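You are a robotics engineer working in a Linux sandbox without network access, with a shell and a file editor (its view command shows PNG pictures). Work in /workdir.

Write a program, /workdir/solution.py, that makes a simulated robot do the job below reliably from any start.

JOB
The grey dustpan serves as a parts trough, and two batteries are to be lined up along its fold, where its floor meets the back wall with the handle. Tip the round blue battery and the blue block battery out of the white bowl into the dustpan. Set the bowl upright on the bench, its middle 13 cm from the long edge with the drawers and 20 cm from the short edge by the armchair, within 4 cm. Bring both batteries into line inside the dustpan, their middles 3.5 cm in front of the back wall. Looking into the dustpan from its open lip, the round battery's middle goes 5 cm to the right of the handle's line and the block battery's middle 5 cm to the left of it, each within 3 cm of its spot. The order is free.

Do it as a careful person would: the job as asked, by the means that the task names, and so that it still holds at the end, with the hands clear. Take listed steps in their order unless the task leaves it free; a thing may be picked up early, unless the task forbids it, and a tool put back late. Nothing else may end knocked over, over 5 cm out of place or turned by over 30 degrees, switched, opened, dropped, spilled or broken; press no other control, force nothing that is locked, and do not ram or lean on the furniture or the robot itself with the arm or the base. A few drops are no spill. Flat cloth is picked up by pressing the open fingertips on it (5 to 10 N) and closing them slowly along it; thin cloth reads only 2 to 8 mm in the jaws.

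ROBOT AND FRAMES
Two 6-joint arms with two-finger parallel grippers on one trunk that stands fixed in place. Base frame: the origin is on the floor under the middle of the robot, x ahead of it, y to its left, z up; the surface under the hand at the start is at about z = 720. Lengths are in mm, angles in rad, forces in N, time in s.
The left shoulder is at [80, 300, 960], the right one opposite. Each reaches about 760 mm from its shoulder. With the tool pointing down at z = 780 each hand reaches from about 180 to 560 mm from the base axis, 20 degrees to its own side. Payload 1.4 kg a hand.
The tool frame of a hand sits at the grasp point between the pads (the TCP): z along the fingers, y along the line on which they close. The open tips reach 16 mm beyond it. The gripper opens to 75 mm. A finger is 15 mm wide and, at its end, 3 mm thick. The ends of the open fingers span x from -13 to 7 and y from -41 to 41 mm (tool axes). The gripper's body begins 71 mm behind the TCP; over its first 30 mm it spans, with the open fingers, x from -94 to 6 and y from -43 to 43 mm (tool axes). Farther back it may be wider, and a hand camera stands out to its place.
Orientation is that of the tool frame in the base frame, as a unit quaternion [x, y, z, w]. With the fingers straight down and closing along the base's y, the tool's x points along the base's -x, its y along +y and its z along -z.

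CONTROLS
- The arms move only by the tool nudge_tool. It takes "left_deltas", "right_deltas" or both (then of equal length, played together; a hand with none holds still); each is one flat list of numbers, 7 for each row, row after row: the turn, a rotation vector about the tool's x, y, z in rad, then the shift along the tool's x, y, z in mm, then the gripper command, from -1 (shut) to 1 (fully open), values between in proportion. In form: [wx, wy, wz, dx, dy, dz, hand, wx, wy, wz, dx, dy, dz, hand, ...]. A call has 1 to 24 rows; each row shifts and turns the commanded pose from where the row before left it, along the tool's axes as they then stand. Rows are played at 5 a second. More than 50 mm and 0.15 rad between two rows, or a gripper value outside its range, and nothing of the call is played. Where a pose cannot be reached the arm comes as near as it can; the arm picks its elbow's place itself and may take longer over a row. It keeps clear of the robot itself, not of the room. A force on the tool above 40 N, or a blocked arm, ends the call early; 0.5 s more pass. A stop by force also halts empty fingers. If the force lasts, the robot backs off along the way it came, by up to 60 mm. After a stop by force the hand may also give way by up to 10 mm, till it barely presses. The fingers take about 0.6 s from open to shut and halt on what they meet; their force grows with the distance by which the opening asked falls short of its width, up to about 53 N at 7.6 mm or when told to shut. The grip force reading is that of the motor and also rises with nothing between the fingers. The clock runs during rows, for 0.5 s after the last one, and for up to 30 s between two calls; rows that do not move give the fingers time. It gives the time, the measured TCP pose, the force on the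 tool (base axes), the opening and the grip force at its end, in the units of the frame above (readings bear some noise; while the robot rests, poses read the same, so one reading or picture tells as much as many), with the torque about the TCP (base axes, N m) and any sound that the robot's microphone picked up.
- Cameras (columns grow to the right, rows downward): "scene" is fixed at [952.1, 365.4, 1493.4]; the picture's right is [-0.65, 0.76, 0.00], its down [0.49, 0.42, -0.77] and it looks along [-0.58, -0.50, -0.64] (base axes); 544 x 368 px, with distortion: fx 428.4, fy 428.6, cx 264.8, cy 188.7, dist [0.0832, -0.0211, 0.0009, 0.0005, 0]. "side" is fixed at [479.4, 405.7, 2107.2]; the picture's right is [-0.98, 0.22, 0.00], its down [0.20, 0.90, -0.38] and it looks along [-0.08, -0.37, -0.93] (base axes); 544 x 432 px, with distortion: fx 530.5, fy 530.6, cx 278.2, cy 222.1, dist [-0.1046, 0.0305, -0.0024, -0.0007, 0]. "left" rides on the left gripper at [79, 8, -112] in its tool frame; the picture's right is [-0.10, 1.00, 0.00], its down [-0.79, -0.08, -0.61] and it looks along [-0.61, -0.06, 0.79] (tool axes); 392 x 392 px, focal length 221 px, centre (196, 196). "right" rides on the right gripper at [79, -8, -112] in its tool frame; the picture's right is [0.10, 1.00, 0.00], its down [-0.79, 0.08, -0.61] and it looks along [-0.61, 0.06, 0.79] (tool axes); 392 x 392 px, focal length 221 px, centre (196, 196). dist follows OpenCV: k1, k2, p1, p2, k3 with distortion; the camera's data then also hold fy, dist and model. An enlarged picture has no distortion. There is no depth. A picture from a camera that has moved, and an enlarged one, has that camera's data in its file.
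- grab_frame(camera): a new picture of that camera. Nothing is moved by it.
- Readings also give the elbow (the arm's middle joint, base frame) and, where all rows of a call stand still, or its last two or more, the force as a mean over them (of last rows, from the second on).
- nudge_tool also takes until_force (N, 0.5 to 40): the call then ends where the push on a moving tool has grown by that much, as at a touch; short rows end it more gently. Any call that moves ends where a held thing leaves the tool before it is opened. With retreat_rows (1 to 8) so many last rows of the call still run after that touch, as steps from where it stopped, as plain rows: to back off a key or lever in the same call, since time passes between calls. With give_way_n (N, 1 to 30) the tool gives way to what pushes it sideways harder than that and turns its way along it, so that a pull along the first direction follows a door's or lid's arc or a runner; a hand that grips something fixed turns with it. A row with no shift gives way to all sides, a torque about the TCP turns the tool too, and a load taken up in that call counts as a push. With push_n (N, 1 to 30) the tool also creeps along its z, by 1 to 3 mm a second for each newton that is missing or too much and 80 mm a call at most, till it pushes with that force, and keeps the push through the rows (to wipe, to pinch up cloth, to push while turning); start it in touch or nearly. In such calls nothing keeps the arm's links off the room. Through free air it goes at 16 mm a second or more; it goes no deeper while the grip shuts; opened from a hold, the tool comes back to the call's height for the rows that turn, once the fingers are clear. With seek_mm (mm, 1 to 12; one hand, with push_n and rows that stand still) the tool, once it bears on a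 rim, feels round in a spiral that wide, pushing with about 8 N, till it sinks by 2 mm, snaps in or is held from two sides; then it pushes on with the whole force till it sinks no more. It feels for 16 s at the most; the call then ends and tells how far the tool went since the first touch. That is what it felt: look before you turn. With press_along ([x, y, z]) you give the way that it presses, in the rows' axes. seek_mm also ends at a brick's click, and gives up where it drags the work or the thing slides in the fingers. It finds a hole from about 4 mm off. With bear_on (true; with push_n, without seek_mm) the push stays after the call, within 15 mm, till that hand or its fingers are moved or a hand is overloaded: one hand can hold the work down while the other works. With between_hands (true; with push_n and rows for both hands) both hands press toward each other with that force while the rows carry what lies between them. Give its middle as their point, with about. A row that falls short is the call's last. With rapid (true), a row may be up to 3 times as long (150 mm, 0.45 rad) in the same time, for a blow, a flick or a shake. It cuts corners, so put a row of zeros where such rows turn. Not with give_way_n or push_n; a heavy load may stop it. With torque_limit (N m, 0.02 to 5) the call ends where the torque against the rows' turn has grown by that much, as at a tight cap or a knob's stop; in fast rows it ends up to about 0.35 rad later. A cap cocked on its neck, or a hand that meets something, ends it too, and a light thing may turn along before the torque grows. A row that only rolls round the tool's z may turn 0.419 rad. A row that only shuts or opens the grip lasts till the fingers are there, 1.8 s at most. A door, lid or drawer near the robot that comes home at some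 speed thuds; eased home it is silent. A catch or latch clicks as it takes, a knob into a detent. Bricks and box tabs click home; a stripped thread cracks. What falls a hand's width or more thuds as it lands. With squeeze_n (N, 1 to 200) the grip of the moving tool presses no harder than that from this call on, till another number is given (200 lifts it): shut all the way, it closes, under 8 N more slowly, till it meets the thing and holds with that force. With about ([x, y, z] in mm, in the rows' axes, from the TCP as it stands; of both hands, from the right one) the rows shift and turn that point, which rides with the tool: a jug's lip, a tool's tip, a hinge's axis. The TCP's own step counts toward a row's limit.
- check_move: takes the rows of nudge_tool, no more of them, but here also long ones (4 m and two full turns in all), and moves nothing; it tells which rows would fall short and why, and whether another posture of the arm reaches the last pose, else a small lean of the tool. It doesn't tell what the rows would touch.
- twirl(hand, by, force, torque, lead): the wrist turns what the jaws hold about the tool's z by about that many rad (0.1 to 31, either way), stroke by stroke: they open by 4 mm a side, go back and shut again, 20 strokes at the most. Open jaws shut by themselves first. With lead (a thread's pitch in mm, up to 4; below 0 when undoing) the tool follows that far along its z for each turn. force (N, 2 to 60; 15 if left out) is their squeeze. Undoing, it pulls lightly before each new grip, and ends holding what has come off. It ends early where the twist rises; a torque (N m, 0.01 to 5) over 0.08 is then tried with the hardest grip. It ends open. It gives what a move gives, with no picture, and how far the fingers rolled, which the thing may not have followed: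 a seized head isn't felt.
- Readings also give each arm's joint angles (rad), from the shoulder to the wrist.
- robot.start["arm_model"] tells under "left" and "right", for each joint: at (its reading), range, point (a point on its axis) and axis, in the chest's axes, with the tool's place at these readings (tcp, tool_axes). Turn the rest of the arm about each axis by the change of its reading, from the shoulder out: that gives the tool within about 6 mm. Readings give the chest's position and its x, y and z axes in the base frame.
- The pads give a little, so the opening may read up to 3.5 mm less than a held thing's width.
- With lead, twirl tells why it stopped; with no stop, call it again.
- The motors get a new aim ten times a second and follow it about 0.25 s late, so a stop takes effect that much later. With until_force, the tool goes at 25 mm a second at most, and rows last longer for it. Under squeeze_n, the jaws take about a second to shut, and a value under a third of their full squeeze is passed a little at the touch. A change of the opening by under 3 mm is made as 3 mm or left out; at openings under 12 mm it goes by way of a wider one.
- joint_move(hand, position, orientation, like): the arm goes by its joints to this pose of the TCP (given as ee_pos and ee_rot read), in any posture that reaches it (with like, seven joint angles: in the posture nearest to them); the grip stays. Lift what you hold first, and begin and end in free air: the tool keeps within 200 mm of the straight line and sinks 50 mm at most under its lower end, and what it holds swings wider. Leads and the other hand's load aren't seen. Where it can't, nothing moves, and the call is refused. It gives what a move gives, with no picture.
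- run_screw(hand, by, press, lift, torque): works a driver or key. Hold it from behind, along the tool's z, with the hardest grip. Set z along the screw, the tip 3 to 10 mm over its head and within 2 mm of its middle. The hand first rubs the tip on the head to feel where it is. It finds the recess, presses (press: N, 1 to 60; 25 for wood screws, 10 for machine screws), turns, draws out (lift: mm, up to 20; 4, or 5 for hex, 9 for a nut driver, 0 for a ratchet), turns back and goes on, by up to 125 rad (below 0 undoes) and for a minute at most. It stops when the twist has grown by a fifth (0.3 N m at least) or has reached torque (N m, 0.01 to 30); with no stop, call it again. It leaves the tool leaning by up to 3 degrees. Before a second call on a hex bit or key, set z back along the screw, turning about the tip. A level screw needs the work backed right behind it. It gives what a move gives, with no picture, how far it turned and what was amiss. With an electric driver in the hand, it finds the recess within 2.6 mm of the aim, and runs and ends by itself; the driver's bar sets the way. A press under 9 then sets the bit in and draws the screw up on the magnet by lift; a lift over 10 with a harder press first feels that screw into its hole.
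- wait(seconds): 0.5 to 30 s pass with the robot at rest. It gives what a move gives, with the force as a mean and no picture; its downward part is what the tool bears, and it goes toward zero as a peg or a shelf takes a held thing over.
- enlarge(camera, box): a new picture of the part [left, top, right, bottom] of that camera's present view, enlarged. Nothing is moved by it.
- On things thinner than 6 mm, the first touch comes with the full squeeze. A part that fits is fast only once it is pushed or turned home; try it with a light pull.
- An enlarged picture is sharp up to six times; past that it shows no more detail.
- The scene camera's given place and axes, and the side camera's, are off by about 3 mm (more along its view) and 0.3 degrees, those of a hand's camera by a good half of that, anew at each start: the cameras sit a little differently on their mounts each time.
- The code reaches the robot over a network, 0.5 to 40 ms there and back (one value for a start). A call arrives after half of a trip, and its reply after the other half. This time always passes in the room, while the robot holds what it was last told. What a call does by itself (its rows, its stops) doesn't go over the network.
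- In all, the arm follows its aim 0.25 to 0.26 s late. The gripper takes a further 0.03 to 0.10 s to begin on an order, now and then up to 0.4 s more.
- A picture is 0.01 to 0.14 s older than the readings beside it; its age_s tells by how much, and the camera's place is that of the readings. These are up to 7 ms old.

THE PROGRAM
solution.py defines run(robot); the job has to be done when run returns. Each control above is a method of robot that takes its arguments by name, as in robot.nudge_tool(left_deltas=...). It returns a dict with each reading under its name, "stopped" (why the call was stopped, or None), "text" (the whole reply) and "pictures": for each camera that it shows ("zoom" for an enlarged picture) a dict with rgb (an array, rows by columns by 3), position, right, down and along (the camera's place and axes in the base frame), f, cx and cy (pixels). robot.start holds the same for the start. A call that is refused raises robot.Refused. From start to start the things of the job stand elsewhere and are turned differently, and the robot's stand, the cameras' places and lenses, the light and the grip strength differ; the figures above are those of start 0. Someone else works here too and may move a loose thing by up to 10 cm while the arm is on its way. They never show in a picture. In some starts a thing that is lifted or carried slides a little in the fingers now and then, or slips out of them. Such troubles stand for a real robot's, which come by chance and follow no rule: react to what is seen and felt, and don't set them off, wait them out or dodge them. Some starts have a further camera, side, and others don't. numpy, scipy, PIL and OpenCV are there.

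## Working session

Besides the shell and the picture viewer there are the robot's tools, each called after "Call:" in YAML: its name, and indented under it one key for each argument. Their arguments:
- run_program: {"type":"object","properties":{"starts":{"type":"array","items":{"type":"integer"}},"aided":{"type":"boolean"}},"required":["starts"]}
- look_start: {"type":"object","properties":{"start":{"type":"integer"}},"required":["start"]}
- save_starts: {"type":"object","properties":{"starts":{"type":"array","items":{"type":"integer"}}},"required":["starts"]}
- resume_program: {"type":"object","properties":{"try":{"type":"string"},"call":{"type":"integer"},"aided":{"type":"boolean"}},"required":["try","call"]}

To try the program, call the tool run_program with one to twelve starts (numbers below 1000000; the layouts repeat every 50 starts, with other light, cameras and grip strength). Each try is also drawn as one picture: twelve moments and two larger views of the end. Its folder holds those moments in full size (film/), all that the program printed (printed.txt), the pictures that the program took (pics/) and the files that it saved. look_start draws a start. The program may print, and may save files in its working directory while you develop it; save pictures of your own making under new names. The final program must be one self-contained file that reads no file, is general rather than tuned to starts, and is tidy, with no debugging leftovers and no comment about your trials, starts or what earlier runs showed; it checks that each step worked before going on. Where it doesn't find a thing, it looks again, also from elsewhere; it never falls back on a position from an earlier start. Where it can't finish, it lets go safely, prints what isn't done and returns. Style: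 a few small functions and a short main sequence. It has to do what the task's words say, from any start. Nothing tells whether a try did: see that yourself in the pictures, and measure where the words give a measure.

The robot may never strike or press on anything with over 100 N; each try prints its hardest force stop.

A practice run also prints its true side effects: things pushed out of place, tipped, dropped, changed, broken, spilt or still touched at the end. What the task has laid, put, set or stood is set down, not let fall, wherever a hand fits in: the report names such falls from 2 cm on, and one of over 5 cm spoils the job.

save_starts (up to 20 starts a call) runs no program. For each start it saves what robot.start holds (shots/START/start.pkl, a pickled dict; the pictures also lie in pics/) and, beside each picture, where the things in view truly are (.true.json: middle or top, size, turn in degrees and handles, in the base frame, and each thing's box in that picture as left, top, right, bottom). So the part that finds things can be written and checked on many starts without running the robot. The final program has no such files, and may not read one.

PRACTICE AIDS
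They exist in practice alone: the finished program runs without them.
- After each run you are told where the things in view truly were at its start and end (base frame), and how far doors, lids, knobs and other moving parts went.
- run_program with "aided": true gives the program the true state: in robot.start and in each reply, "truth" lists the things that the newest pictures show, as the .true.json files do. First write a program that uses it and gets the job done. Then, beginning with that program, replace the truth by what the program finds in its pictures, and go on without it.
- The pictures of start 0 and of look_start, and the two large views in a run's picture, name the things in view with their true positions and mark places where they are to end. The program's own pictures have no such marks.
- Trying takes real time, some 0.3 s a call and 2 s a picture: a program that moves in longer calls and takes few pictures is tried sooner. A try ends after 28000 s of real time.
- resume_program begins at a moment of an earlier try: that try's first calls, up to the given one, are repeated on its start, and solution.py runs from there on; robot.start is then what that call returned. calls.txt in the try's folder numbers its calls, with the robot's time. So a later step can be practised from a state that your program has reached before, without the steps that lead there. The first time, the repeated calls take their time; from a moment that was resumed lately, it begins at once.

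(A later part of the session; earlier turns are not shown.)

```bash
cd /workdir/dev; cat src/20_vision.py
```

```text
# ---------------------------------------------------------------- pictures

class View:
    """A picture with its camera, which is rigidly tied to a mount whose pose is a little uncertain."""

    def __init__(self, picture, mount=None, doubt=(4, 0.005)):
        self.picture = picture
        self.eye = shift(*picture["position"])
        self.eye[:3, :3] = Rotation.from_matrix(np.c_[picture["right"], picture["down"], picture["along"]]).as_matrix()
        self.mount = self.eye if mount is None else mount
        self.on_mount = np.linalg.inv(self.mount) @ self.eye
        self.doubt = np.repeat(doubt, 3)
        self.lab = cv2.cvtColor(picture["rgb"].astype(np.float32) / 255, cv2.COLOR_RGB2Lab)
        self.lab[..., 0] = cv2.GaussianBlur(self.lab[..., 0], (0, 0), 0.7)
        self.lab[..., 1:] = cv2.GaussianBlur(self.lab[..., 1:], (0, 0), 1.2)
        dx, dy = (cv2.Sobel(self.lab, cv2.CV_32F, *order, scale=1 / 8) for order in ((1, 0), (0, 1)))
        grain = np.dstack([(dy * dy - dx * dx).sum(2), (-2 * dx * dy).sum(2)]) / ((dx * dx + dy * dy).sum(2) + 4)[..., None]
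        self.grain = cv2.GaussianBlur(grain, (0, 0), 2.5)   # the direction of edges, as a doubled angle
        red, _, blue = cv2.split(cv2.GaussianBlur(picture["rgb"].astype(np.float32), (0, 0), 0.8))
        self.brightness = blue + red + 12
        self.blueness = (blue - red) / self.brightness
        self.free = np.pad(np.ones(np.array(self.lab.shape[:2]) - 6, np.uint8), 3)

    def set_mount(self, mount):
        self.mount, self.eye = mount, mount @ self.on_mount

    def project(self, points, mount=None):
        eye = self.eye if mount is None else mount @ self.on_mount
        local = (np.asarray(points) - eye[:3, 3]) @ eye[:3, :3]
        depth = np.maximum(local[..., 2], 5)
        x, y = local[..., 0] / depth, local[..., 1] / depth
        if "dist" in self.picture:
            k1, k2, p1, p2, k3 = self.picture["dist"]
            r2 = np.minimum(x * x + y * y, 1.2)
            radial = 1 + r2 * (k1 + r2 * (k2 + r2 * k3))
            x, y = (x * radial + 2 * p1 * x * y + p2 * (r2 + 2 * x * x),
                    y * radial + 2 * p2 * x * y + p1 * (r2 + 2 * y * y))
        f = self.picture["f"]
        return np.stack([f * x + self.picture["cx"], self.picture.get("fy", f) * y + self.picture["cy"]], -1) - 0.5

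    def hide(self, points):
        """Leave out the part of the picture that the convex body with these corners covers."""
        points = points[(points - self.eye[:3, 3]) @ self.eye[:3, 2] > 15]
        if len(points):
            cv2.fillConvexPoly(self.free, cv2.convexHull(self.project(points).round().astype(np.int32)), 0)

    def shows(self, pixels):
        height, width = self.free.shape
        return self.free[np.clip(pixels[..., 1], 0, height - 1).astype(int),
                         np.clip(pixels[..., 0], 0, width - 1).astype(int)] > 0


def sample(image, pixels):
    return cv2.remap(image, pixels.astype(np.float32), None, cv2.INTER_LINEAR, borderMode=cv2.BORDER_REPLICATE)


# ---------------------------------------------------------------- dustpan, bowl and bench

# edges: rows of a point and a direction; spots: rows of a point and its expected tone;
# tone: weights of L, a and b; area: the values of x, y and yaw to search;
# focus: the point to aim a hand's camera at, and from how far.
Shape = namedtuple("Shape", "name edges spots tone area focus")


def line(a, b, spacing=8):
    a, b = np.array(a, float), np.array(b, float)
    count = int(np.ceil(np.linalg.norm(b - a) / spacing))
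    steps = (np.arange(count)[:, None] + 0.5) / count
    return np.c_[a + steps * (b - a), np.tile((b - a) / np.linalg.norm(b - a), (count, 1))]


def ring(radius, z, count):
    angles = np.arange(count) * 2 * np.pi / count
    cos, sin, zero = np.cos(angles), np.sin(angles), np.zeros(count)
    return np.c_[radius * cos, radius * sin, zero + z, -sin, cos, zero]


def toned(*groups):
    return np.vstack([np.c_[np.array(points)[:, :3], np.full(len(points), tone)] for tone, points in groups])


def mirrored(*segments):
    return np.vstack([line(np.multiply(a, (1, s, 1)), np.multiply(b, (1, s, 1))) for a, b in segments for s in (1, -1)])


PAN_WALLS = mirrored(((-2, 14, 47.5), (-2, 121.5, 47.5)), ((-2, 121.5, 47.5), (50, 121.5, 47.5)),
                     ((50, 121.5, 47.5), (203, 121.5, 4)))
PAN = Shape(
    "dustpan",
    np.vstack([PAN_WALLS, mirrored(((214, 0, 1), (214, 120, 1)), ((168, 0, 5.5), (168, 110, 5.5)),
                                   ((-12, 11.5, 46), (-116, 11.5, 53)))]),
    toned((0.0, list(product((180, 203), range(-105, 106, 35), [3]))),
          (0.55, list(product((60, 120, 153), range(-90, 91, 45), [3]))),
          (0.5, list(product(range(-115, -10, 25), [0], [55]))),
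          (1.0, list(product((228, 245), range(-105, 106, 35), [0]))),
          (0.9, list(product((-40, -95), (-85, -35, 35, 85), [45]))),
          (0.9, list(product((150, 195), (-140, 140), [12])))),
    (1, 0, 0), (np.arange(250, 680, 12), np.arange(-520, 120, 12), np.arange(-np.pi, np.pi, np.pi / 30)),
    (68, 0, 0, 310))
BOWL = Shape(
    "bowl", ring(85.7, 60.5, 90),
    toned((1.0, ring(78, 61, 24)), (1.0, ring(62, 61, 12)), (0.0, ring(96, 61, 24)), (0.0, ring(110, 61, 12))),
    (1, 0, -2.5), (np.arange(250, 680, 6), np.arange(-520, 520, 6), [0.0]), (0, 0, 61, 310))
CORNER = Shape(
    "bench corner", np.vstack([line((0, -10, 0), (0, -800, 0), 12), line((10, 0, 0), (400, 0, 0))]),
    toned((1.0, list(product((5, 14), range(-750, -10, 30), [0])) + list(product(range(20, 300, 20), (-5, -14), [0]))),
          (0.0, list(product((-5, -14), range(-750, -10, 30), [0])) + list(product(range(20, 300, 20), (5, 14), [0])))),
    (1, 0, 0), (np.arange(200, 460, 6), np.arange(320, 660, 6), np.arange(-0.2, 0.21, 0.02)),
    (95, -190, 0, 420))


def likeness(view, shape, points):
    """For each set of the shape's spots: how well the picture's tones agree with it, times the share seen."""
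    pixels = view.project(points)
    seen = view.shows(pixels)
    count = seen.sum(1, keepdims=True) + 1e-6
    found, wanted = sample(view.lab @ np.float32(shape.tone), pixels), shape.spots[:, 3]
    found = (found - (found * seen).sum(1, keepdims=True) / count) * seen
    wanted = (wanted - (wanted * seen).sum(1, keepdims=True) / count) * seen
    spread = ((found ** 2).sum(1) + 25 * count[:, 0]) * ((wanted ** 2).sum(1) + 0.5)
    return (found * wanted).sum(1) / np.sqrt(spread) * np.sqrt(seen.mean(1))


def alignment(view, points, directions):
    """For each set of the shape's edge points: how well the picture's edges run along them."""
    pixels = view.project(points)
    along = view.project(points + directions) - pixels
    angle, grain, seen = 2 * np.arctan2(along[..., 1], along[..., 0]), sample(view.grain, pixels), view.shows(pixels)
    agreement = (grain[..., 0] * np.cos(angle) + grain[..., 1] * np.sin(angle)) * seen
    return agreement.mean(1) / np.sqrt(seen.mean(1) + 0.05)


def search(view, shape, area):
    """The pose in the area at which the view looks most like the shape."""
    xs, ys, yaws = area
    grid, edges, scores = np.array(list(product(xs, ys, [BENCH]))), shape.edges[::3], []
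    for turned in (turn("z", yaw) for yaw in yaws):
        scores.append(likeness(view, shape, grid[:, None] + transform(turned, shape.spots[:, :3])) + 2 * alignment(
            view, grid[:, None] + transform(turned, edges[:, :3]), transform(turned, edges[:, 3:])))
    i, j = np.unravel_index(np.argmax(scores), np.shape(scores))
    return on_bench((*grid[j, :2], yaws[i]))


def nearest_edges(view, points, directions, mount, reach):
    """Pixel, normal and weight of the strongest edge within reach of each projected point."""
    pixels = view.project(points, mount)
    along = view.project(points + directions, mount) - pixels
    along /= np.linalg.norm(along, axis=1, keepdims=True) + 1e-9
    normal = along[:, ::-1] * (-1, 1)
    steps = np.arange(-reach - 1.5, reach + 1.6, 0.5)
    across = pixels[:, None] + steps[:, None] * normal[:, None]
    profile = sum(sample(view.lab, across + s * along[:, None]) for s in (-1.5, 0, 1.5)) * (1 / 3, 2 / 3, 2 / 3)
    contrast = np.linalg.norm(profile[:, 4:] - profile[:, :-4], axis=2) * view.shows(across[:, 2:-2])
    before, here, after, steps = contrast[:, :-2], contrast[:, 1:-1], contrast[:, 2:], steps[3:-3]
    merit = np.sqrt(here) * np.exp(-0.5 * (steps / reach) ** 2) * (here >= before) * (here > after)
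    best = np.arange(len(points)), merit.argmax(1)
    fine = 0.25 * np.clip((before - after)[best] / np.minimum((before + after - 2 * here)[best], -1e-6), -1, 1)
    weight = np.minimum(here[best] / 6, 1) * (merit[best] > 0) * view.shows(pixels)
    return pixels + (steps[best[1]] + fine)[:, None] * normal, normal, weight


Fit = namedtuple("Fit", "pose mount matched likeness spread")   # spread: the doubt left in x and y


def fit(view, shape, start, doubt=ON_BENCH_DOUBT):
    """Move the shape and the view's mount, within their doubts, until its edges meet those in the picture."""
    doubts, state = np.r_[doubt, view.doubt], np.zeros(12)

    def unpack(x):
        return offset(start, (x * doubts)[:6]), offset(view.mount, (x * doubts)[6:])

    def misses(x):
        pose, mount = unpack(x)
        return ((view.project(transform(pose, shape.edges[:, :3]), mount) - pixels) * normals).sum(1)

    for reach in (12, 10, 8, 6, 4, 3, 2, 2):
        pose, mount = unpack(state)
        pixels, normals, weights = nearest_edges(
            view, transform(pose, shape.edges[:, :3]), shape.edges[:, 3:] @ pose[:3, :3].T, mount, reach)
        for _ in range(4):
            miss = misses(state)
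            slopes = np.array([(misses(state + 1e-4 * e) - miss) * 1e4 for e in np.eye(12)])
            trusted = slopes * 0.2 * weights / (miss ** 2 + (0.25 * reach) ** 2)
            certainty = trusted @ slopes.T + np.eye(12)
            state -= np.linalg.solve(certainty, trusted @ miss + state)
    pose, mount = unpack(state)
    seen = view.shows(view.project(transform(pose, shape.edges[:, :3]), mount))
    matched = seen & (np.abs(misses(state)) < 1.5) & (weights > 0.4)
    spots = transform(view.mount @ np.linalg.inv(mount) @ pose, shape.spots[:, :3])
    return Fit(pose, mount, matched.sum() / (seen.sum() + 5), likeness(view, shape, spots[None])[0],
               (np.sqrt(np.diag(np.linalg.inv(certainty))) * doubts)[:2].max())


def guesses(view, shape, last):
    """Poses to fit from: where the shape last was, then around the best match there or anywhere."""
    xs, ys, yaws = shape.area
    if last is not None:
        yield last
        xs, ys = last[:2, 3:] + np.arange(-128, 129, 8)
        yaws = heading_of(last) + np.arange(-0.5, 0.55, 0.1) if len(yaws) > 1 else yaws
    start = search(view, shape, (xs, ys, yaws))
    for x, y in product((0, -18, 18), repeat=2):
        yield shift(x, y) @ start


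def find(view, shape, last=None):
    """The best fit of the shape, or None if the view does not show it."""
    best = None
    for guess in guesses(view, shape, last):
        found = fit(view, shape, guess)
        alike = found.likeness > (0.1 if found.matched > 0.85 else 0.25)
        if found.matched > (best.matched if best else 0.7) and alike and found.spread < 20:
            best = found
            if best.matched > 0.85:
                break
    return best
```

```bash
cd /workdir/dev; cat src/30_arms.py src/40_station.py
```

```text
# ---------------------------------------------------------------- arms

SHOULDERS = {"left": np.array([60, 300, 960]), "right": np.array([60, -300, 960])}
TRAVEL_HEIGHT = BENCH + 140
HOVER = shift(z=-60)                                      # the hand before and after a grip, in the tool's frame
LAG_LIMITS = (-20, -20, -16, -0.15, -0.15, -0.15), (20, 20, 30, 0.15, 0.15, 0.15)   # more than this is a push
WRIST = np.array([-44, 0, -166.4])                        # in the tool's frame
FINGER = np.array([(16, -6, 3), (0, -15, 7), (-29, -40, 15), (-71, -94, 27)])   # z, least x, thickness
HAND_PARTS = [corners((-98, 8), (-75, 75), (-68, -118)), corners((-85, 40), (-45, 45), (-118, -270))]


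def reach_margin(side, poses):
    """The least room that a joint has left with the tool at each pose; below zero it is out of reach."""
    axes = poses[..., :3, :3]
    x, y, z = np.moveaxis(poses[..., :3, 3] + axes @ WRIST - SHOULDERS[side], -1, 0)
    cos, sin = (x / np.hypot(x, y))[..., None], (y / np.hypot(x, y))[..., None]
    ahead, aside = cos * axes[..., 0, :] + sin * axes[..., 1, :], cos * axes[..., 1, :] - sin * axes[..., 0, :]
    pitch = np.arctan2(ahead[..., 2], axes[..., 2, 2]) % (2 * np.pi)
    out, up = np.hypot(x, y) - 20 - 74 * np.sin(pitch), z - 74 * np.cos(pitch)
    span = np.hypot(out, up)
    bend = 2 * np.arccos(np.minimum(span / 516, 1))
    forearm = np.arctan2(out, up) + 0.51 * bend + 0.24
    return np.min([(516 - span) / 100, 2.8 - bend, 1.536 - abs(pitch - forearm),
                   1.536 - abs(np.arcsin(aside[..., 2])), 2.06 - abs(np.arctan2(aside[..., 0], aside[..., 1]))], axis=0)


def leaned(side, pose, pivot):
    """The pose, leaned toward the shoulder about the pivot by as little as brings it well within reach."""
    away = np.cross(pivot - SHOULDERS[side], (0, 0, 1))
    options = np.array([shift(*pivot) @ offset(np.eye(4), np.r_[0, 0, 0, angle * away / np.linalg.norm(away)])
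                        @ shift(*-pivot) @ pose for angle in np.arange(0, 0.9, 0.1)])
    return options[np.minimum(reach_margin(side, options), 0.25).argmax()]


def finger_points(opening, side):
    """Points on the outline of one finger (side is 1 or -1), in the tool's frame."""
    return np.array([(x, side * (opening / 2 + y), z) for z in np.r_[16:-50:-4, -60, -71]
                     for x in np.linspace(np.interp(-z, -FINGER[:, 0], FINGER[:, 1]), 7, 7)
                     for y in (0, np.interp(-z, -FINGER[:, 0], FINGER[:, 2]))])


@lru_cache
def hand_points(opening):
    return np.vstack([finger_points(opening, 1), finger_points(opening, -1), *HAND_PARTS])


class Hand:
    """One arm. Its pose is the reading as corrected by its camera; its commands make up for the arm's sag."""

    def __init__(self, station, side):
        self.station, self.side = station, side
        self.error = np.zeros(6)    # of the reading, along the arm's axes
        self.command, self.grip = self.read_pose, 1.0
        self.trail = []     # the poses through which it has carried what it holds

    def read(self, name):
        return self.station.reading[f"{self.side}_{name}"]

    @property
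    def read_pose(self):
        pose = shift(*self.read("ee_pos"))
        pose[:3, :3] = Rotation.from_quat(self.read("ee_rot")).as_matrix()
        return pose

    @property
    def pose(self):
        return offset(self.read_pose, self.arm_axes(self.read_pose) @ self.error)

    @property
    def lag(self):
        return difference(self.read_pose, self.command)

    def arm_axes(self, pose):
        """The axes, for shifts and for turns, that swing round the shoulder with the arm."""
        x, y, _ = transform(pose, WRIST) - SHOULDERS[self.side]
        return np.kron(np.eye(2), turn("z", np.arctan2(y, x))[:3, :3])

    def correct(self, true_pose):
        self.error = self.arm_axes(self.read_pose).T @ difference(self.read_pose, true_pose)

    def bodies(self):
        """Convex bodies that cover the hand and the arm."""
        pad, elbow = corners((-3, 3), (-3, 3), (-3, 3)), np.array(self.read("elbow"))
        fingers = [(finger_points(self.read("width"), side)[:, None] + pad).reshape(-1, 3) for side in (1, -1)]
        links = (SHOULDERS[self.side], elbow), (elbow, transform(self.pose, WRIST + (0, 0, -74)))
        return ([transform(self.pose, part) for part in fingers + HAND_PARTS]
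                + [np.vstack([a + 13 * pad, b + 13 * pad]) for a, b in links])

    def play(self, rows):
        for first in range(0, len(rows), 24):
            deltas = {f"{self.side}_deltas": np.ravel(rows[first:first + 24]).tolist()}
            reply = self.station.reading = self.station.robot.nudge_tool(**deltas)
            if reply["stopped"] or "out of reach" in reply["text"]:
                self.command = self.read_pose
                raise Trouble(reply["stopped"] or f"the {self.side} arm does not reach")

    def glide(self, path, pace=1.0):
        """Follow the poses once, aiming beyond them by as much as the hand now trails its command."""
        lag, rows = np.clip(self.lag, *LAG_LIMITS), []
        for pose in path:
            for aim in between(self.command, offset(pose, lag - self.arm_axes(pose) @ self.error), 30 * pace, 0.12 * pace):
                step = difference(np.eye(4), np.linalg.inv(self.command) @ aim)
                rows.append([*step[3:], *step[:3], self.grip])
                self.command = aim
        self.play(rows + [[0] * 6 + [self.grip]])

    def move(self, *path, pace=1.0, within=8.0):
        """Follow the poses and settle on the last one."""
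        self.glide(path, pace)
        for _ in range(3):
            miss = np.linalg.norm(difference(self.pose, path[-1]) * (1, 1, 1, 100, 100, 100))
            if miss < within:
                return
            if miss > 45 or self.lag[2] < -20:
                raise Trouble(f"the {self.side} hand is held back")
            self.glide(path[-1:], pace / 2)

    def carry(self, path):
        """Lift what is held to the first pose and follow the others slowly, making up for the sag on the way."""
        self.trail.append(path[0])
        self.move(path[0], pace=0.4, within=5)
        for first in range(1, len(path), 3):
            self.glide(path[first:first + 3], pace=0.6)
            self.trail.extend(path[first:first + 3])

    def touch_down(self, pose, up=np.array([0, 0, 1])):
        """Sink onto the pose in small steps until the hand stops sinking, then take the pressure off."""
        self.move(shift(*22 * up) @ pose, pace=0.5, within=4)
        self.glide([shift(*10 * up) @ pose], pace=0.3)
        heights = [np.inf, self.pose[2, 3]]
        for _ in range(20):
            miss = difference(self.pose, pose)[:3]
            self.glide([shift(*(miss - miss @ up * up) / 2 - 3 * up) @ self.pose])
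            heights.append(self.pose[2, 3])
            if heights[-3] - heights[-1] < 2 and self.lag[2] < -7:
                break
        self.glide([shift(*5 * up) @ self.pose])

    def travel(self, goal, within=8.0):
        """Go to the pose above everything on the bench, unwinding the wrist on the way if need be."""
        start, end = (leaned(self.side, pose, pose[:3, 3]) for pose in
                      (shift(z=max(TRAVEL_HEIGHT - pose[2, 3], 0)) @ pose for pose in (self.pose, goal)))
        middle = (start + end)[:3, 3] / 2
        direct = reach_margin(self.side, np.array(between(start, end, 30, 0.1))).min() > 0.05
        unwound = [] if direct else [leaned(self.side, shift(*middle) @ DOWN, middle)]
        self.move(start, *unwound, end if goal[2, 3] < TRAVEL_HEIGHT else goal, within=20)
        if goal[2, 3] < TRAVEL_HEIGHT:
            self.move(goal, within=within)

    def park(self):
        self.travel(shift(*SHOULDERS[self.side] + (240, 0, 10)) @ DOWN)

    def set_opening(self, opening):
        self.grip = float(np.clip(opening / 37.5 - 1, -1, 1))
        self.play([[0] * 6 + [self.grip]] * 2)

    def close(self):
        """Shut the fingers and return the width of what they hold."""
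        self.set_opening(0)
        self.trail = [self.pose]
        return self.read("width")

    def recover(self):
        """Put back what the hand still holds, let go and rise clear."""
        if self.grip == -1 and self.read("width") > 1.5 and len(self.trail) > 1:
            start, *way = self.trail
            self.carry(way[::-1])
            self.touch_down(start)
        if self.grip == -1:
            self.set_opening(self.read("width") + 25)
        if self.pose[2, 3] < TRAVEL_HEIGHT - 40:
            self.move(self.pose @ HOVER, pace=0.5, within=20)


# ---------------------------------------------------------------- looking

VANTAGES = {"left": ((400, 300), (400, 100), (450, 380)), "right": ((450, -280), (450, -60), (450, -480))}


def lookout(side, target, distance):
    """A pose from which the hand's camera looks down the target's z axis, clear of the fingers."""
    return leaned(side, target @ DOWN @ shift(0.24 * distance - 79, 0, 112 - 0.97 * distance), target[:3, 3])


class Station:
    """The robot, its last reading and the poses at which it last saw things."""

    def __init__(self, robot):
        self.robot, self.reading, self.known = robot, robot.start, {}
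        self.hands = {side: Hand(self, side) for side in SHOULDERS}
        self.fixed_cameras = [camera for camera in robot.start["pictures"] if camera not in self.hands]

    def look(self, camera, box=None):
        reply = self.robot.enlarge(camera=camera, box=box) if box else self.robot.grab_frame(camera=camera)
        picture, hand = reply["pictures"]["zoom" if box else camera], self.hands.get(camera)
        view = View(picture, hand.read_pose, doubt=(4, 0.04)) if hand else View(picture)
        if hand:
            view.set_mount(hand.pose)
        for body in self.hands["left"].bodies() + self.hands["right"].bodies():
            view.hide(body)
        return view

    def close_up(self, hand, view, middle, radius):
        """An enlarged view of all that lies within the radius of the point."""
        pixels, size = view.project(middle + ring(radius, 0, 12)[:, :3]), len(view.free)
        half = min(np.ptp(pixels, axis=0).max(), size) / 2
        centre = np.clip((pixels.min(0) + pixels.max(0)) / 2, half, size - half)
        return self.look(hand.side, np.r_[centre - half, centre + half].astype(int).tolist())

    def spot(self, shape, camera):
        """Look for the shape with one camera and return the view that shows it, or None."""
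        view = self.look(camera)
        found = find(view, shape, self.known.get(shape.name))
        if not found:
            return None
        self.known[shape.name] = shift(*found.pose[:3, 3]) if shape is BOWL else found.pose
        view.set_mount(found.mount)
        view.doubt = view.doubt / 10
        if camera in self.hands:
            self.hands[camera].correct(found.mount)
        return view

    def seek(self, shape, hand):
        """Search the whole bench for the shape, from one place after another."""
        self.known.pop(shape.name, None)
        cameras = [hand.side] if shape is CORNER else self.fixed_cameras + [hand.side]
        for x, y in VANTAGES[hand.side]:
            if any(self.spot(shape, camera) for camera in cameras[:-1]):
                return
            hand.travel(lookout(hand.side, shift(x, y, BENCH), 420))
            if self.spot(shape, hand.side):
                return
        raise Trouble(f"the {shape.name} is nowhere to be seen")

    def inspect(self, shape, hand):
        """Bring the hand's camera over the thing and return the view in which it was found."""
        if hand.grip < 1:
            hand.set_opening(75)
        for attempt in range(4):
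            if shape.name not in self.known:
                self.seek(shape, hand)
            aimed, (x, y, z, distance) = self.known[shape.name], shape.focus
            hand.travel(lookout(hand.side, aimed @ shift(x, y, z), distance + 25 * attempt))
            view = self.spot(shape, hand.side)
            if not view:
                del self.known[shape.name]
            elif apart(aimed, self.known[shape.name]) < 40:
                return view
        raise Trouble(f"the {shape.name} cannot be made out from above")
```

```bash
cd /workdir/dev; cat src/50_bowl.py
```

```text
# ---------------------------------------------------------------- obstacles

def pan_boxes(pan, thickness=4):
    """Boxes that cover the dustpan's walls and handle, each as its frame and two opposite corners."""
    sides = [((start, y, -20), (end, y + thickness, top)) for y in (-119 - thickness, 119)
             for start, end, top in ((-thickness, 90, 49), (90, 130, 37), (130, 170, 26), (170, 205, 15))]
    wall, comb, handle = ((-thickness, -123, -20), (0, 123, 49)), ((0, -123, 42), (11, 123, 49)), ((-130, -12, 38), (4, 12, 64))
    return [(pan, *box) for box in [wall, comb, handle] + sides]


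def gaps(points, boxes):
    """How far each point lies outside each box, along each of the box's axes."""
    frames, lows, highs = (np.array(part) for part in zip(*boxes))
    local = (points - frames[:, None, :3, 3]) @ frames[:, :3, :3]
    return np.maximum(lows[:, None] - local, local - highs[:, None])


def clearance(points, boxes):
    """The least distance from the points to the boxes; below zero a point lies inside one."""
    outside = gaps(points, boxes)
    return (np.linalg.norm(np.maximum(outside, 0), axis=2) + np.minimum(outside.max(2), 0)).min()


def raised(poses, points, boxes, room, beside):
    """The poses of a carried thing, each at the height where it just has room over the bench and the boxes."""
    tops, heights = np.array([[frame[2, 3] + high[2]] for frame, _, high in boxes]), []
    for pose in poses:
        body = transform(pose, points)
        over = np.linalg.norm(np.maximum(gaps(body, boxes)[..., :2], 0), axis=2) < beside
        heights.append(pose[2, 3] + room - (body[:, 2] - np.where(over, tops, BENCH + PAN_FLOOR)).min())
    return np.array([shift(z=max(heights[max(i - 1, 0):i + 2]) - pose[2, 3]) @ pose for i, pose in enumerate(poses)])


# ---------------------------------------------------------------- the bowl

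BOWL_POINTS = np.vstack([ring(radius, z, 24)[:, :3] for radius, z in [(15, 0), *BOWL_PROFILE]])
RIM = shift(85, 0, 61) @ turn("y", np.radians(20))        # on the rim, with z up along the wall
RIM_GRIPS = {way: RIM @ shift(z=-24) @ turn("z", -way * np.pi / 2) @ DOWN @ turn("y", -0.47) for way in (1, -1)}
SPINS = [turn("z", angle) for angle in np.arange(-np.pi, np.pi, np.pi / 12)]
Route = namedtuple("Route", "grip start poses merit")


def backed_off(bowl, grip, distance):
    """The hand's pose when drawn back from its grip along the bowl's wall."""
    return bowl @ RIM @ shift(z=distance) @ np.linalg.inv(RIM) @ grip


def best_route(station, hand, options, heaps=()):
    """Of the options, each a grip and the bowl's stops, the one that leaves the arm the most room, or None."""
    boxes, routes = pan_boxes(station.known["dustpan"]) + list(heaps), []
    armchair = (station.known["bench corner"], (-100, -30, 0), (1000, 500, 1000))
    for grip, stops in options:
        ends = np.array([backed_off(stop, grip, d) for stop in (stops[0], stops[-1]) for d in (0, 70) if stop[2, 2] > 0.99])
        if reach_margin(hand.side, np.vstack([ends, stops @ grip])).min() < 0.1:
            continue
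        if clearance(np.vstack([transform(end, hand_points(40)) for end in ends]), boxes + [armchair]) < 8:
            continue
        poses = raised(through(stops), BOWL_POINTS, boxes, room=16, beside=16)
        margins = np.minimum(reach_margin(hand.side, np.vstack([ends, poses @ grip])), 0.35)
        if margins.min() > 0.1:
            routes.append(Route(grip, stops[0], poses, margins.min() + margins.mean() - ends[:, 0, 3].mean() / 3000))
    return max(routes, key=lambda route: route.merit, default=None)


def tipped(pan, tilt, spin, skew):
    """The bowl tipped toward the back wall, its lowest rim over the middle of the dustpan."""
    tilted = turn("y", -np.radians(tilt))
    return pan @ shift(100) @ turn("z", skew) @ shift(-transform(tilted, (-86, 0, 61))[0]) @ tilted @ turn("z", spin)


def pouring_route(station, hand):
    bowl, pan = station.known["bowl"], station.known["dustpan"]
    for skews in ((0,), (-0.35, 0.35)):
        route = best_route(station, hand, [
            (grip, [bowl @ spin, tipped(pan, 25, way * late, skew), *(tipped(pan, t, -0.17 * way, skew) for t in (60, 100))])
            for (way, grip), spin, late, skew in product(RIM_GRIPS.items(), SPINS, (-0.17, 0.3, 0.8), skews)])
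        if route:
            return route
    return None


def carrying_route(station, hand, place):
    return best_route(station, hand, [(grip, [station.known["bowl"] @ spin, place @ spin @ turn("z", extra)])
                                      for grip, spin, extra in product(RIM_GRIPS.values(), SPINS, (0, -0.5, 0.5))])


def grip_bowl(station, hand, route):
    """Take the bowl by its rim where the route begins."""
    if not route:
        raise Trouble(f"the {hand.side} arm cannot carry the bowl there")
    hand.set_opening(40)
    hand.travel(backed_off(route.start, route.grip, 70), within=6)
    view = station.spot(BOWL, hand.side)
    if not view:
        hand.move(shift(z=50) @ hand.pose)
        view = station.spot(BOWL, hand.side)
    if not view or apart(route.start, station.known["bowl"]) > 25:
        raise Trouble("the bowl is no longer where it was")
    bowl = shift(*(station.known["bowl"] - route.start)[:3, 3]) @ route.start
    hand.move(backed_off(bowl, route.grip, 45), within=5)
    hand.move(bowl @ route.grip, pace=0.5, within=5)
    if not 1.5 < hand.close() < 12:
        raise Trouble("the fingers missed the rim")


def set_bowl_down(station, hand, route):
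    if not route:
        raise Trouble("there is no place for the bowl")
    hand.carry(route.poses @ route.grip)
    place = shift(z=BENCH - route.poses[-1][2, 3]) @ route.poses[-1]
    hand.touch_down(place @ route.grip)
    station.known["bowl"] = shift(*place[:3, 3])
    hand.set_opening(40)
    hand.move(backed_off(hand.pose @ np.linalg.inv(route.grip), route.grip, 65), pace=0.6, within=20)


def handover_place(station):
    """A free place in line with the bowl's spot, as near the right arm as the dustpan allows."""
    boxes = pan_boxes(station.known["dustpan"]) + [(station.known["dustpan"], (0, -123, 0), (215, 123, 6))]
    x = transform(station.known["bench corner"], (*BOWL_SPOT, 0))[0]
    return next(on_bench((x, y, 0)) for y in range(20, 1000, 10) if clearance(np.array([[x, y, BENCH]]), boxes) > 105)


def move_bowl(station, hand, place):
    route = carrying_route(station, hand, place)
    grip_bowl(station, hand, route)
    set_bowl_down(station, hand, route)


def watch_pan(station, hand, grip):
    """Make sure, through the fixed cameras, that the dustpan has not been moved while the bowl is on its way."""
    pan = station.known["dustpan"]
    for camera in station.fixed_cameras:
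        view = station.look(camera)
        view.hide(transform(hand.pose @ np.linalg.inv(grip), 1.1 * BOWL_POINTS))
        found = find(view, PAN, pan)
        if found and max(apart(pan @ shift(x), found.pose @ shift(x)) for x in (0, 150)) < 30:
            return
        if found:
            station.known["dustpan"] = found.pose
    if station.known["dustpan"] is not pan:
        raise Trouble("the dustpan has been moved")


def pour(station, hand, route):
    """Tip the bowl out over the dustpan and set it down within reach of the left arm."""
    pan, last = station.known["dustpan"], route.poses[-1]
    grip_bowl(station, hand, route)
    for leg in np.split(route.poses @ route.grip, [1, np.argmax(route.poses[:, 2, 2] < 0.9)]):
        watch_pan(station, hand, route.grip)
        hand.carry(leg)
    station.reading = station.robot.wait(seconds=1)
    stops, batteries = [last, shift(*45 * pan[:3, 0]) @ last], (pan, (0, -120, 0), (165, 120, 17))
    options = [(route.grip, stops + [handover_place(station) @ spin]) for spin in SPINS]
    set_bowl_down(station, hand, best_route(station, hand, options, [batteries]))
```

```bash
cd /workdir/dev; cat src/60_batteries.py src/70_lineup.py src/90_main.py
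```

```text
# ---------------------------------------------------------------- seeing the batteries

RESTS = {"round": [(50, 14, 14)], "block": [(48, 26, 18), (48, 18, 26), (26, 18, 48)]}   # length, width, height
Battery = namedtuple("Battery", "name size pose score")   # pose: on the floor under its middle, x along it


@lru_cache
def skin(name, size):
    """Points on the battery's blue skin with their normals, scaled by area; and points along its edges."""
    if name == "round":
        hoop = ring(7, 0, 12)[:, [2, 0, 1]]
        points = np.vstack([hoop + (x, 0, 7) for x in np.arange(-23, 15, 4)])
        edges = [mirrored(((-25, 7, 7), (25, 7, 7)), ((15, 7, 7), (25, 7, 7)))] + [line((x, -6, 10), (x, 6, 10)) for x in (-25, 15, 25)]
        return points, np.tile(hoop * 2.1, (10, 1)), np.vstack(edges)
    x, y, z = half = np.minimum(size, 44) / 2
    points, normals = [], []
    for normal in np.vstack([np.eye(3), -np.eye(3)[:2]]):
        counts = np.where(normal, 1, np.round(half / 2.2))
        face = corners(*((np.arange(n) + 0.5) * 2 / n - 1 for n in counts)) + normal
        points.append(face * half + (0, 0, z))
        normals.append(np.tile(normal * np.prod(np.where(normal, 1, 2 * half)) / len(face), (len(face), 1)))
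    edges = mirrored(((-x, y, 2 * z), (x, y, 2 * z)), ((-x, 0, 2 * z), (-x, y, 2 * z)), ((x, 0, 2 * z), (x, y, 2 * z)))
    return np.vstack(points), np.vstack(normals), edges


def best_placing(view, votes, name, size, middles, yaws):
    """The placing of a battery that covers the most blue and whose edges lie best on the picture's."""
    points, normals, edges = skin(name, size)
    sight = view.eye[:3, 3] - middles
    options = []
    for turned in (turn("z", yaw) for yaw in yaws):
        areas = np.maximum(sight / np.linalg.norm(sight, axis=1, keepdims=True) @ transform(turned, normals).T, 0)
        scores = (areas * sample(votes, view.project(middles[:, None] + transform(turned, points)))).sum(1)
        scores += 300 * alignment(view, middles[:, None] + transform(turned, edges[:, :3]), transform(turned, edges[:, 3:]))
        options.append(Battery(name, size, shift(*middles[scores.argmax()]) @ turned, scores.max()))
    return max(options, key=lambda battery: battery.score)


def refined(view, votes, battery):
    for mm, rad in ((2, 0.08), (0.7, 0.03)):
        steps = np.arange(-2, 3)
        middles = battery.pose[:3, 3] + corners(steps * mm, steps * mm, [0])
        yaws = heading_of(battery.pose) + steps * rad
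        if battery.name == "round":     # the bare end may be either one
            middles, yaws = np.vstack([middles, middles - 10 * battery.pose[:3, 0]]), np.r_[yaws, yaws + np.pi]
        battery = best_placing(view, votes, battery.name, battery.size, middles, yaws)
    return battery


def without(view, votes, battery):
    outline = view.project(transform(battery.pose, skin(battery.name, battery.size)[0]))
    return cv2.fillConvexPoly(votes.copy(), cv2.convexHull(outline.round().astype(np.int32)), -0.4)


def blue_votes(view):
    """For each pixel, how much it speaks for a battery's skin; print and highlights within the blue count too."""
    votes = np.clip(2 * (view.blueness - np.percentile(view.blueness, 60)) / np.minimum(22 / view.brightness, 0.16) - 2, -0.7, 1)
    votes = np.where(binary_fill_holes(votes > 0), np.maximum(votes, 0.6), votes)
    return cv2.GaussianBlur(votes * view.free, (0, 0), 2)


def holds_battery(station, hand):
    view = station.inspect(BOWL, hand)
    inside = transform(station.known["bowl"], (0, 0, 15))
    view = station.close_up(hand, view, inside, 65)
    steps = np.arange(-60, 61, 3)
    points = np.array([point for point in corners(steps, steps, [0]) if np.linalg.norm(point) < 65])
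    return (sample(blue_votes(view), view.project(inside + points)[None]) > 0.7).sum() > 20


def convincing(battery):
    return battery.score > 0.25 * battery.size[0] * battery.size[1]


def find_batteries(view, middle):
    """The two batteries that best explain the blue in a square as wide as the dustpan."""
    votes, steps = blue_votes(view), np.arange(-115, 116, 5)
    grid = transform(middle, corners(steps, steps, [0]))
    grid = grid[sample(cv2.dilate(votes, np.ones((9, 9))), view.project(grid + (0, 0, 16))[:, None])[:, 0] > 0.5]

    def best(name, votes, sizes):
        return max((refined(view, votes, best_placing(view, votes, name, size, grid, np.arange(0, np.pi, np.pi / 14)))
                    for size in sizes), key=lambda battery: battery.score)

    pairs = []
    for name, size in [(name, size) for name in RESTS for size in RESTS[name]] if len(grid) else []:
        first, other = best(name, votes, [size]), "block" if name == "round" else "round"
        second = best(other, without(view, votes, first), RESTS[other])
        first = refined(view, without(view, votes, second), first)
        pairs.append((first, refined(view, without(view, votes, first), second)))
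    pair = max(pairs, key=lambda pair: sum(max(battery.score, 0) for battery in pair), default=())
    return {battery.name: battery for battery in pair if convincing(battery)}


def find_again(view, battery, other):
    """The battery as a closer view shows it, near where it was and the same way round."""
    votes, steps = without(view, blue_votes(view), other), np.arange(-15, 16, 3)
    middles, yaws = battery.pose[:3, 3] + corners(steps, steps, [0]), heading_of(battery.pose) + np.arange(-0.2, 0.21, 0.1)
    seen = refined(view, votes, best_placing(view, votes, battery.name, battery.size, middles, yaws))
    return seen._replace(pose=seen.pose @ turn("z", np.pi * (seen.pose[:3, 0] @ battery.pose[:3, 0] < 0)))


def locate_batteries(station, hand):
    """Both batteries, looked for from above, then under the comb on the back wall, then beyond the lip."""
    view, batteries = station.inspect(PAN, hand), {}
    for x, lean in ((95, 0), (95, 0.45), (200, 0)):
        middle = shift(x, 0, PAN_FLOOR)
        if not view:
            hand.travel(lookout(hand.side, station.known["dustpan"] @ middle @ turn("y", lean), 300))
            view = station.spot(PAN, hand.side) or station.look(hand.side)
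        middle = station.known["dustpan"] @ middle
        view, batteries = None, batteries | find_batteries(station.close_up(hand, view, middle[:3, 3], 125), middle)
        if len(batteries) == 2:
            return batteries
    raise Trouble("a battery is not to be seen")


# ---------------------------------------------------------------- moving the batteries

Grip = namedtuple("Grip", "pose width opening merit")     # pose: of the tool, in the battery's frame
Move = namedtuple("Move", "battery other grip goal merit")


def battery_box(battery):
    half = np.array(battery.size) / 2
    return battery.pose, half * (-1, -1, 0), half * (1, 1, 2)


def battery_outline(battery):
    return corners(*np.linspace(*battery_box(battery)[1:], 4).T)


def battery_spot(pan, name):
    return pan @ shift(*BATTERY_SPOTS[name], PAN_FLOOR) @ turn("z", np.pi / 2)


def in_line(pan, battery):
    spot = battery_spot(pan, battery.name)
    return apart(spot, battery.pose) < 12 and abs(spot[:3, 0] @ battery.pose[:3, 0]) > 0.9


def hand_room(hand, pan, pose, openings, others=()):
    """The room that the hand has at the pose, up to 7 mm. The tips may graze a wall or nudge a battery."""
    strain = min(reach_margin(hand.side, np.array([pose, pose @ HOVER])).min() - 0.2, 0)
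    if strain < -0.15:
        return -np.inf
    points = transform(pose, np.vstack([hand_points(opening) for opening in openings]))
    tips, walls = points[:, 2] < BENCH + 25, pan_boxes(pan, thickness=30)
    rooms = [7, clearance(points[~tips], walls), clearance(points, walls + [battery_box(other) for other in others]) + 3]
    return min(rooms) + 10 * strain


def grips(hand, pan, battery, others=()):
    """The ways in which the fingers fit round the battery where it lies."""
    for quarter, lean, slide, play in product(range(4), (0, 0.3, 0.55, -0.3), (0, -0.3, 0.3), (20, 11)):
        length, width = np.roll(battery.size[:2], quarter).tolist()
        pose = turn("z", quarter * np.pi / 2) @ shift(slide * (length - 6), 0, 7) @ turn("y", lean) @ shift(z=10) @ DOWN
        room = hand_room(hand, pan, battery.pose @ pose, (width + play, width), others)
        if room > 1.5:
            yield Grip(pose, width, width + play, room + 0.15 * play - 3 * abs(lean) - 4 * abs(slide))


def goals(pan, battery):
    """Places to put the battery, with their merits: its spot, or the open floor, where it can be gripped anew."""
    spot, local = battery_spot(pan, battery.name), np.linalg.inv(pan) @ battery.pose
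    ready = in_line(pan, battery) or local[0, 3] > 75 and abs(local[1, 0]) > 0.9
    if not in_line(pan, battery):
        yield from ((spot @ turn("z", yaw), 5) for yaw in (0, np.pi))
    for (x, y), quarter in product(((90, 50), (90, -50), (125, 0)), range(4)):
        goal = pan @ shift(x, y, PAN_FLOOR) @ turn("z", quarter * np.pi / 2)
        if apart(goal, battery.pose) > 15 or not ready:
            yield goal, quarter % 2 - apart(goal, spot) / 50 - 20 * ready


def lifts(hand, pan, battery, other):
    """The moves in which the battery is gripped and carried."""
    free = [(goal, merit) for goal, merit in goals(pan, battery)
            if clearance(transform(goal, battery_outline(battery)), [battery_box(other)]) > 8]
    for grip, (goal, merit) in product(grips(hand, pan, battery, [other]), free):
        room = hand_room(hand, pan, goal @ grip.pose, (grip.width + 13,), [other])
        if room > 4:
            yield Move(battery, other, grip, goal, grip.merit + merit + room / 2)


def drags(hand, pan, battery, other):
    """The moves in which the battery is drawn into the open under the shut fingertips, for want of a grip."""
    cornered = not any(grips(hand, pan, battery))
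    for way in (pan[:3, 0], pan[:3, 1] * np.sign(pan[:3, 1] @ (pan - battery.pose)[:3, 3])):
        goal = shift(*50 * way) @ battery.pose
        merit = 25 * cornered - 20 + 5 * abs(way @ goal[:3, 0]) + 6 * any(grips(hand, pan, battery._replace(pose=goal)))
        for side, lean, slide in product((1, -1), (0, 0.2, 0.4), (0, -12, 12)):
            pose = shift(slide, 0, battery.size[2] - 7) @ turn("z", side * np.pi / 2) @ turn("y", lean) @ shift(z=23) @ DOWN
            room = min(hand_room(hand, pan, end @ pose, (0,), [other]) for end in (battery.pose, goal))
            if room > 1.5 and not in_line(pan, battery):
                yield Move(battery, other, Grip(pose, 0, 0, room), goal, merit + room - 3 * lean - abs(slide) / 12)


def battery_path(hand, pan, move):
    """The lowest clear way for the hand: out from the walls, across and in again. None if there is none."""
    battery, grip, paths = move.battery, move.grip, []
    points = np.vstack([battery_outline(battery), transform(grip.pose, hand_points(grip.width))])
    walls, other = pan_boxes(pan, thickness=30), [battery_box(move.other)]
    to_walls, to_other = (min(clearance(transform(battery.pose, points), boxes) - 2, 6) for boxes in (walls, other))
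    start = shift(*-10 * (battery.pose @ grip.pose)[:3, 2]) @ battery.pose
    for depth, aside in product((0, 70, 105, 140), (0, -35, 35)):
        outs = [shift(*pan[:3, :2] @ (max(depth - (np.linalg.inv(pan) @ end)[0, 3], 0), y)) @ end
                for end, y in ((start, aside), (move.goal, 0))]
        poses = raised(through([start, *outs, move.goal]), points, other, room=10, beside=max(to_other, 0.1))
        swept = np.vstack([transform(pose, points) for pose in poses])
        if reach_margin(hand.side, poses @ grip.pose).min() > 0.05 and clearance(swept, walls) > to_walls:
            paths.append(poses @ grip.pose)
    return min(paths, key=lambda path: path[:, 2, 3].max() + len(path), default=None)


def best_move(hand, pan, batteries):
    moves = [move for pair in permutations(batteries.values()) for kind in (lifts, drags) for move in kind(hand, pan, *pair)]
    for move in sorted(moves, key=lambda move: -move.merit):
        path = battery_path(hand, pan, move) if move.grip.width else []
        if path is not None:
            return move, path
    raise Trouble("the fingers cannot get at a battery")


def reach_battery(station, hand, move):
    """Bring the fingers down to the battery after a second look. Returns how the dustpan's pose was corrected."""
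    battery, pan = move.battery, station.known["dustpan"]
    hand.set_opening(move.grip.opening)
    hand.travel(battery.pose @ move.grip.pose @ HOVER, within=5)
    view = station.spot(PAN, hand.side) or station.look(hand.side)
    change = station.known["dustpan"] @ np.linalg.inv(pan)
    expected, other = (each._replace(pose=change @ each.pose) for each in (battery, move.other))
    seen = find_again(station.close_up(hand, view, expected.pose[:3, 3], 55), expected, other)
    if not convincing(seen) or apart(seen.pose, battery.pose) > 30:
        raise Trouble(f"the {battery.name} battery is no longer where it was")
    pose = seen.pose @ move.grip.pose
    hand.move(pose @ HOVER, within=4)
    hand.touch_down(pose, up=-pose[:3, 2])
    return change


def line_up(station):
    hand = station.hands["right"]
    batteries, pan = locate_batteries(station, hand), station.known["dustpan"]
    if all(in_line(pan, battery) for battery in batteries.values()):
        return True
    move, path = best_move(hand, pan, batteries)
    change = reach_battery(station, hand, move)
    if not move.grip.width:
        hand.glide([shift(*(move.goal - move.battery.pose)[:3, 3] - (0, 0, 5)) @ hand.pose], pace=0.2)
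    elif hand.close() > 8:
        hand.carry(change @ path)
        hand.touch_down(change @ move.goal @ move.grip.pose)
        hand.set_opening(hand.read("width") + 13)
    else:
        raise Trouble(f"the fingers missed the {move.battery.name} battery")
    hand.move(hand.pose @ HOVER, pace=0.5, within=20)
    return False


# ---------------------------------------------------------------- the job

def survey(station):
    left, right = station.hands["left"], station.hands["right"]
    station.seek(CORNER, left)
    left.park()
    station.seek(BOWL, right)
    return True


def tip_batteries(station):
    left, right = station.hands["left"], station.hands["right"]
    station.inspect(PAN, right)
    if not holds_battery(station, right):
        return True
    route = pouring_route(station, right)
    if route:
        pour(station, right, route)
    else:
        right.park()
        station.inspect(BOWL, left)
        move_bowl(station, left, handover_place(station))
        left.park()
    return False


def put_bowl_away(station):
    """The bowl's way to its spot is measured within one picture, so that the camera's own error drops out."""
    left = station.hands["left"]
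    seen = find(station.inspect(CORNER, left), BOWL, station.known.get("bowl"))
    spot = station.known["bench corner"] @ shift(*BOWL_SPOT)
    if seen and apart(spot, seen.pose) < 18:
        return True
    station.inspect(BOWL, left)
    if seen and apart(seen.pose, station.known["bowl"]) < 30:
        spot = shift(*(station.known["bowl"] - seen.pose)[:3, 3]) @ spot
    move_bowl(station, left, spot)
    return False


def accomplish(station, step, rounds):
    """Repeat the step until it finds its goal reached."""
    for _ in range(rounds):
        try:
            if step(station):
                return True
        except (Trouble, station.robot.Refused) as trouble:
            print(f"{step.__name__}: {trouble}")
            for hand in station.hands.values():
                try:
                    hand.recover()
                except Trouble as trouble:
                    print('recover:', trouble)
    return False


def run(robot):
    station = Station(robot)
    for hand in station.hands.values():
        hand.park()
    for step in (survey, tip_batteries, put_bowl_away):
        if not accomplish(station, step, 6):
            print("Not done:", step.__name__)
        if step is tip_batteries: station.hands["right"].park()
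    station.hands["left"].park()
    if not accomplish(station, line_up, 10):
        print("Not done: line up")
    station.hands["right"].park()
```

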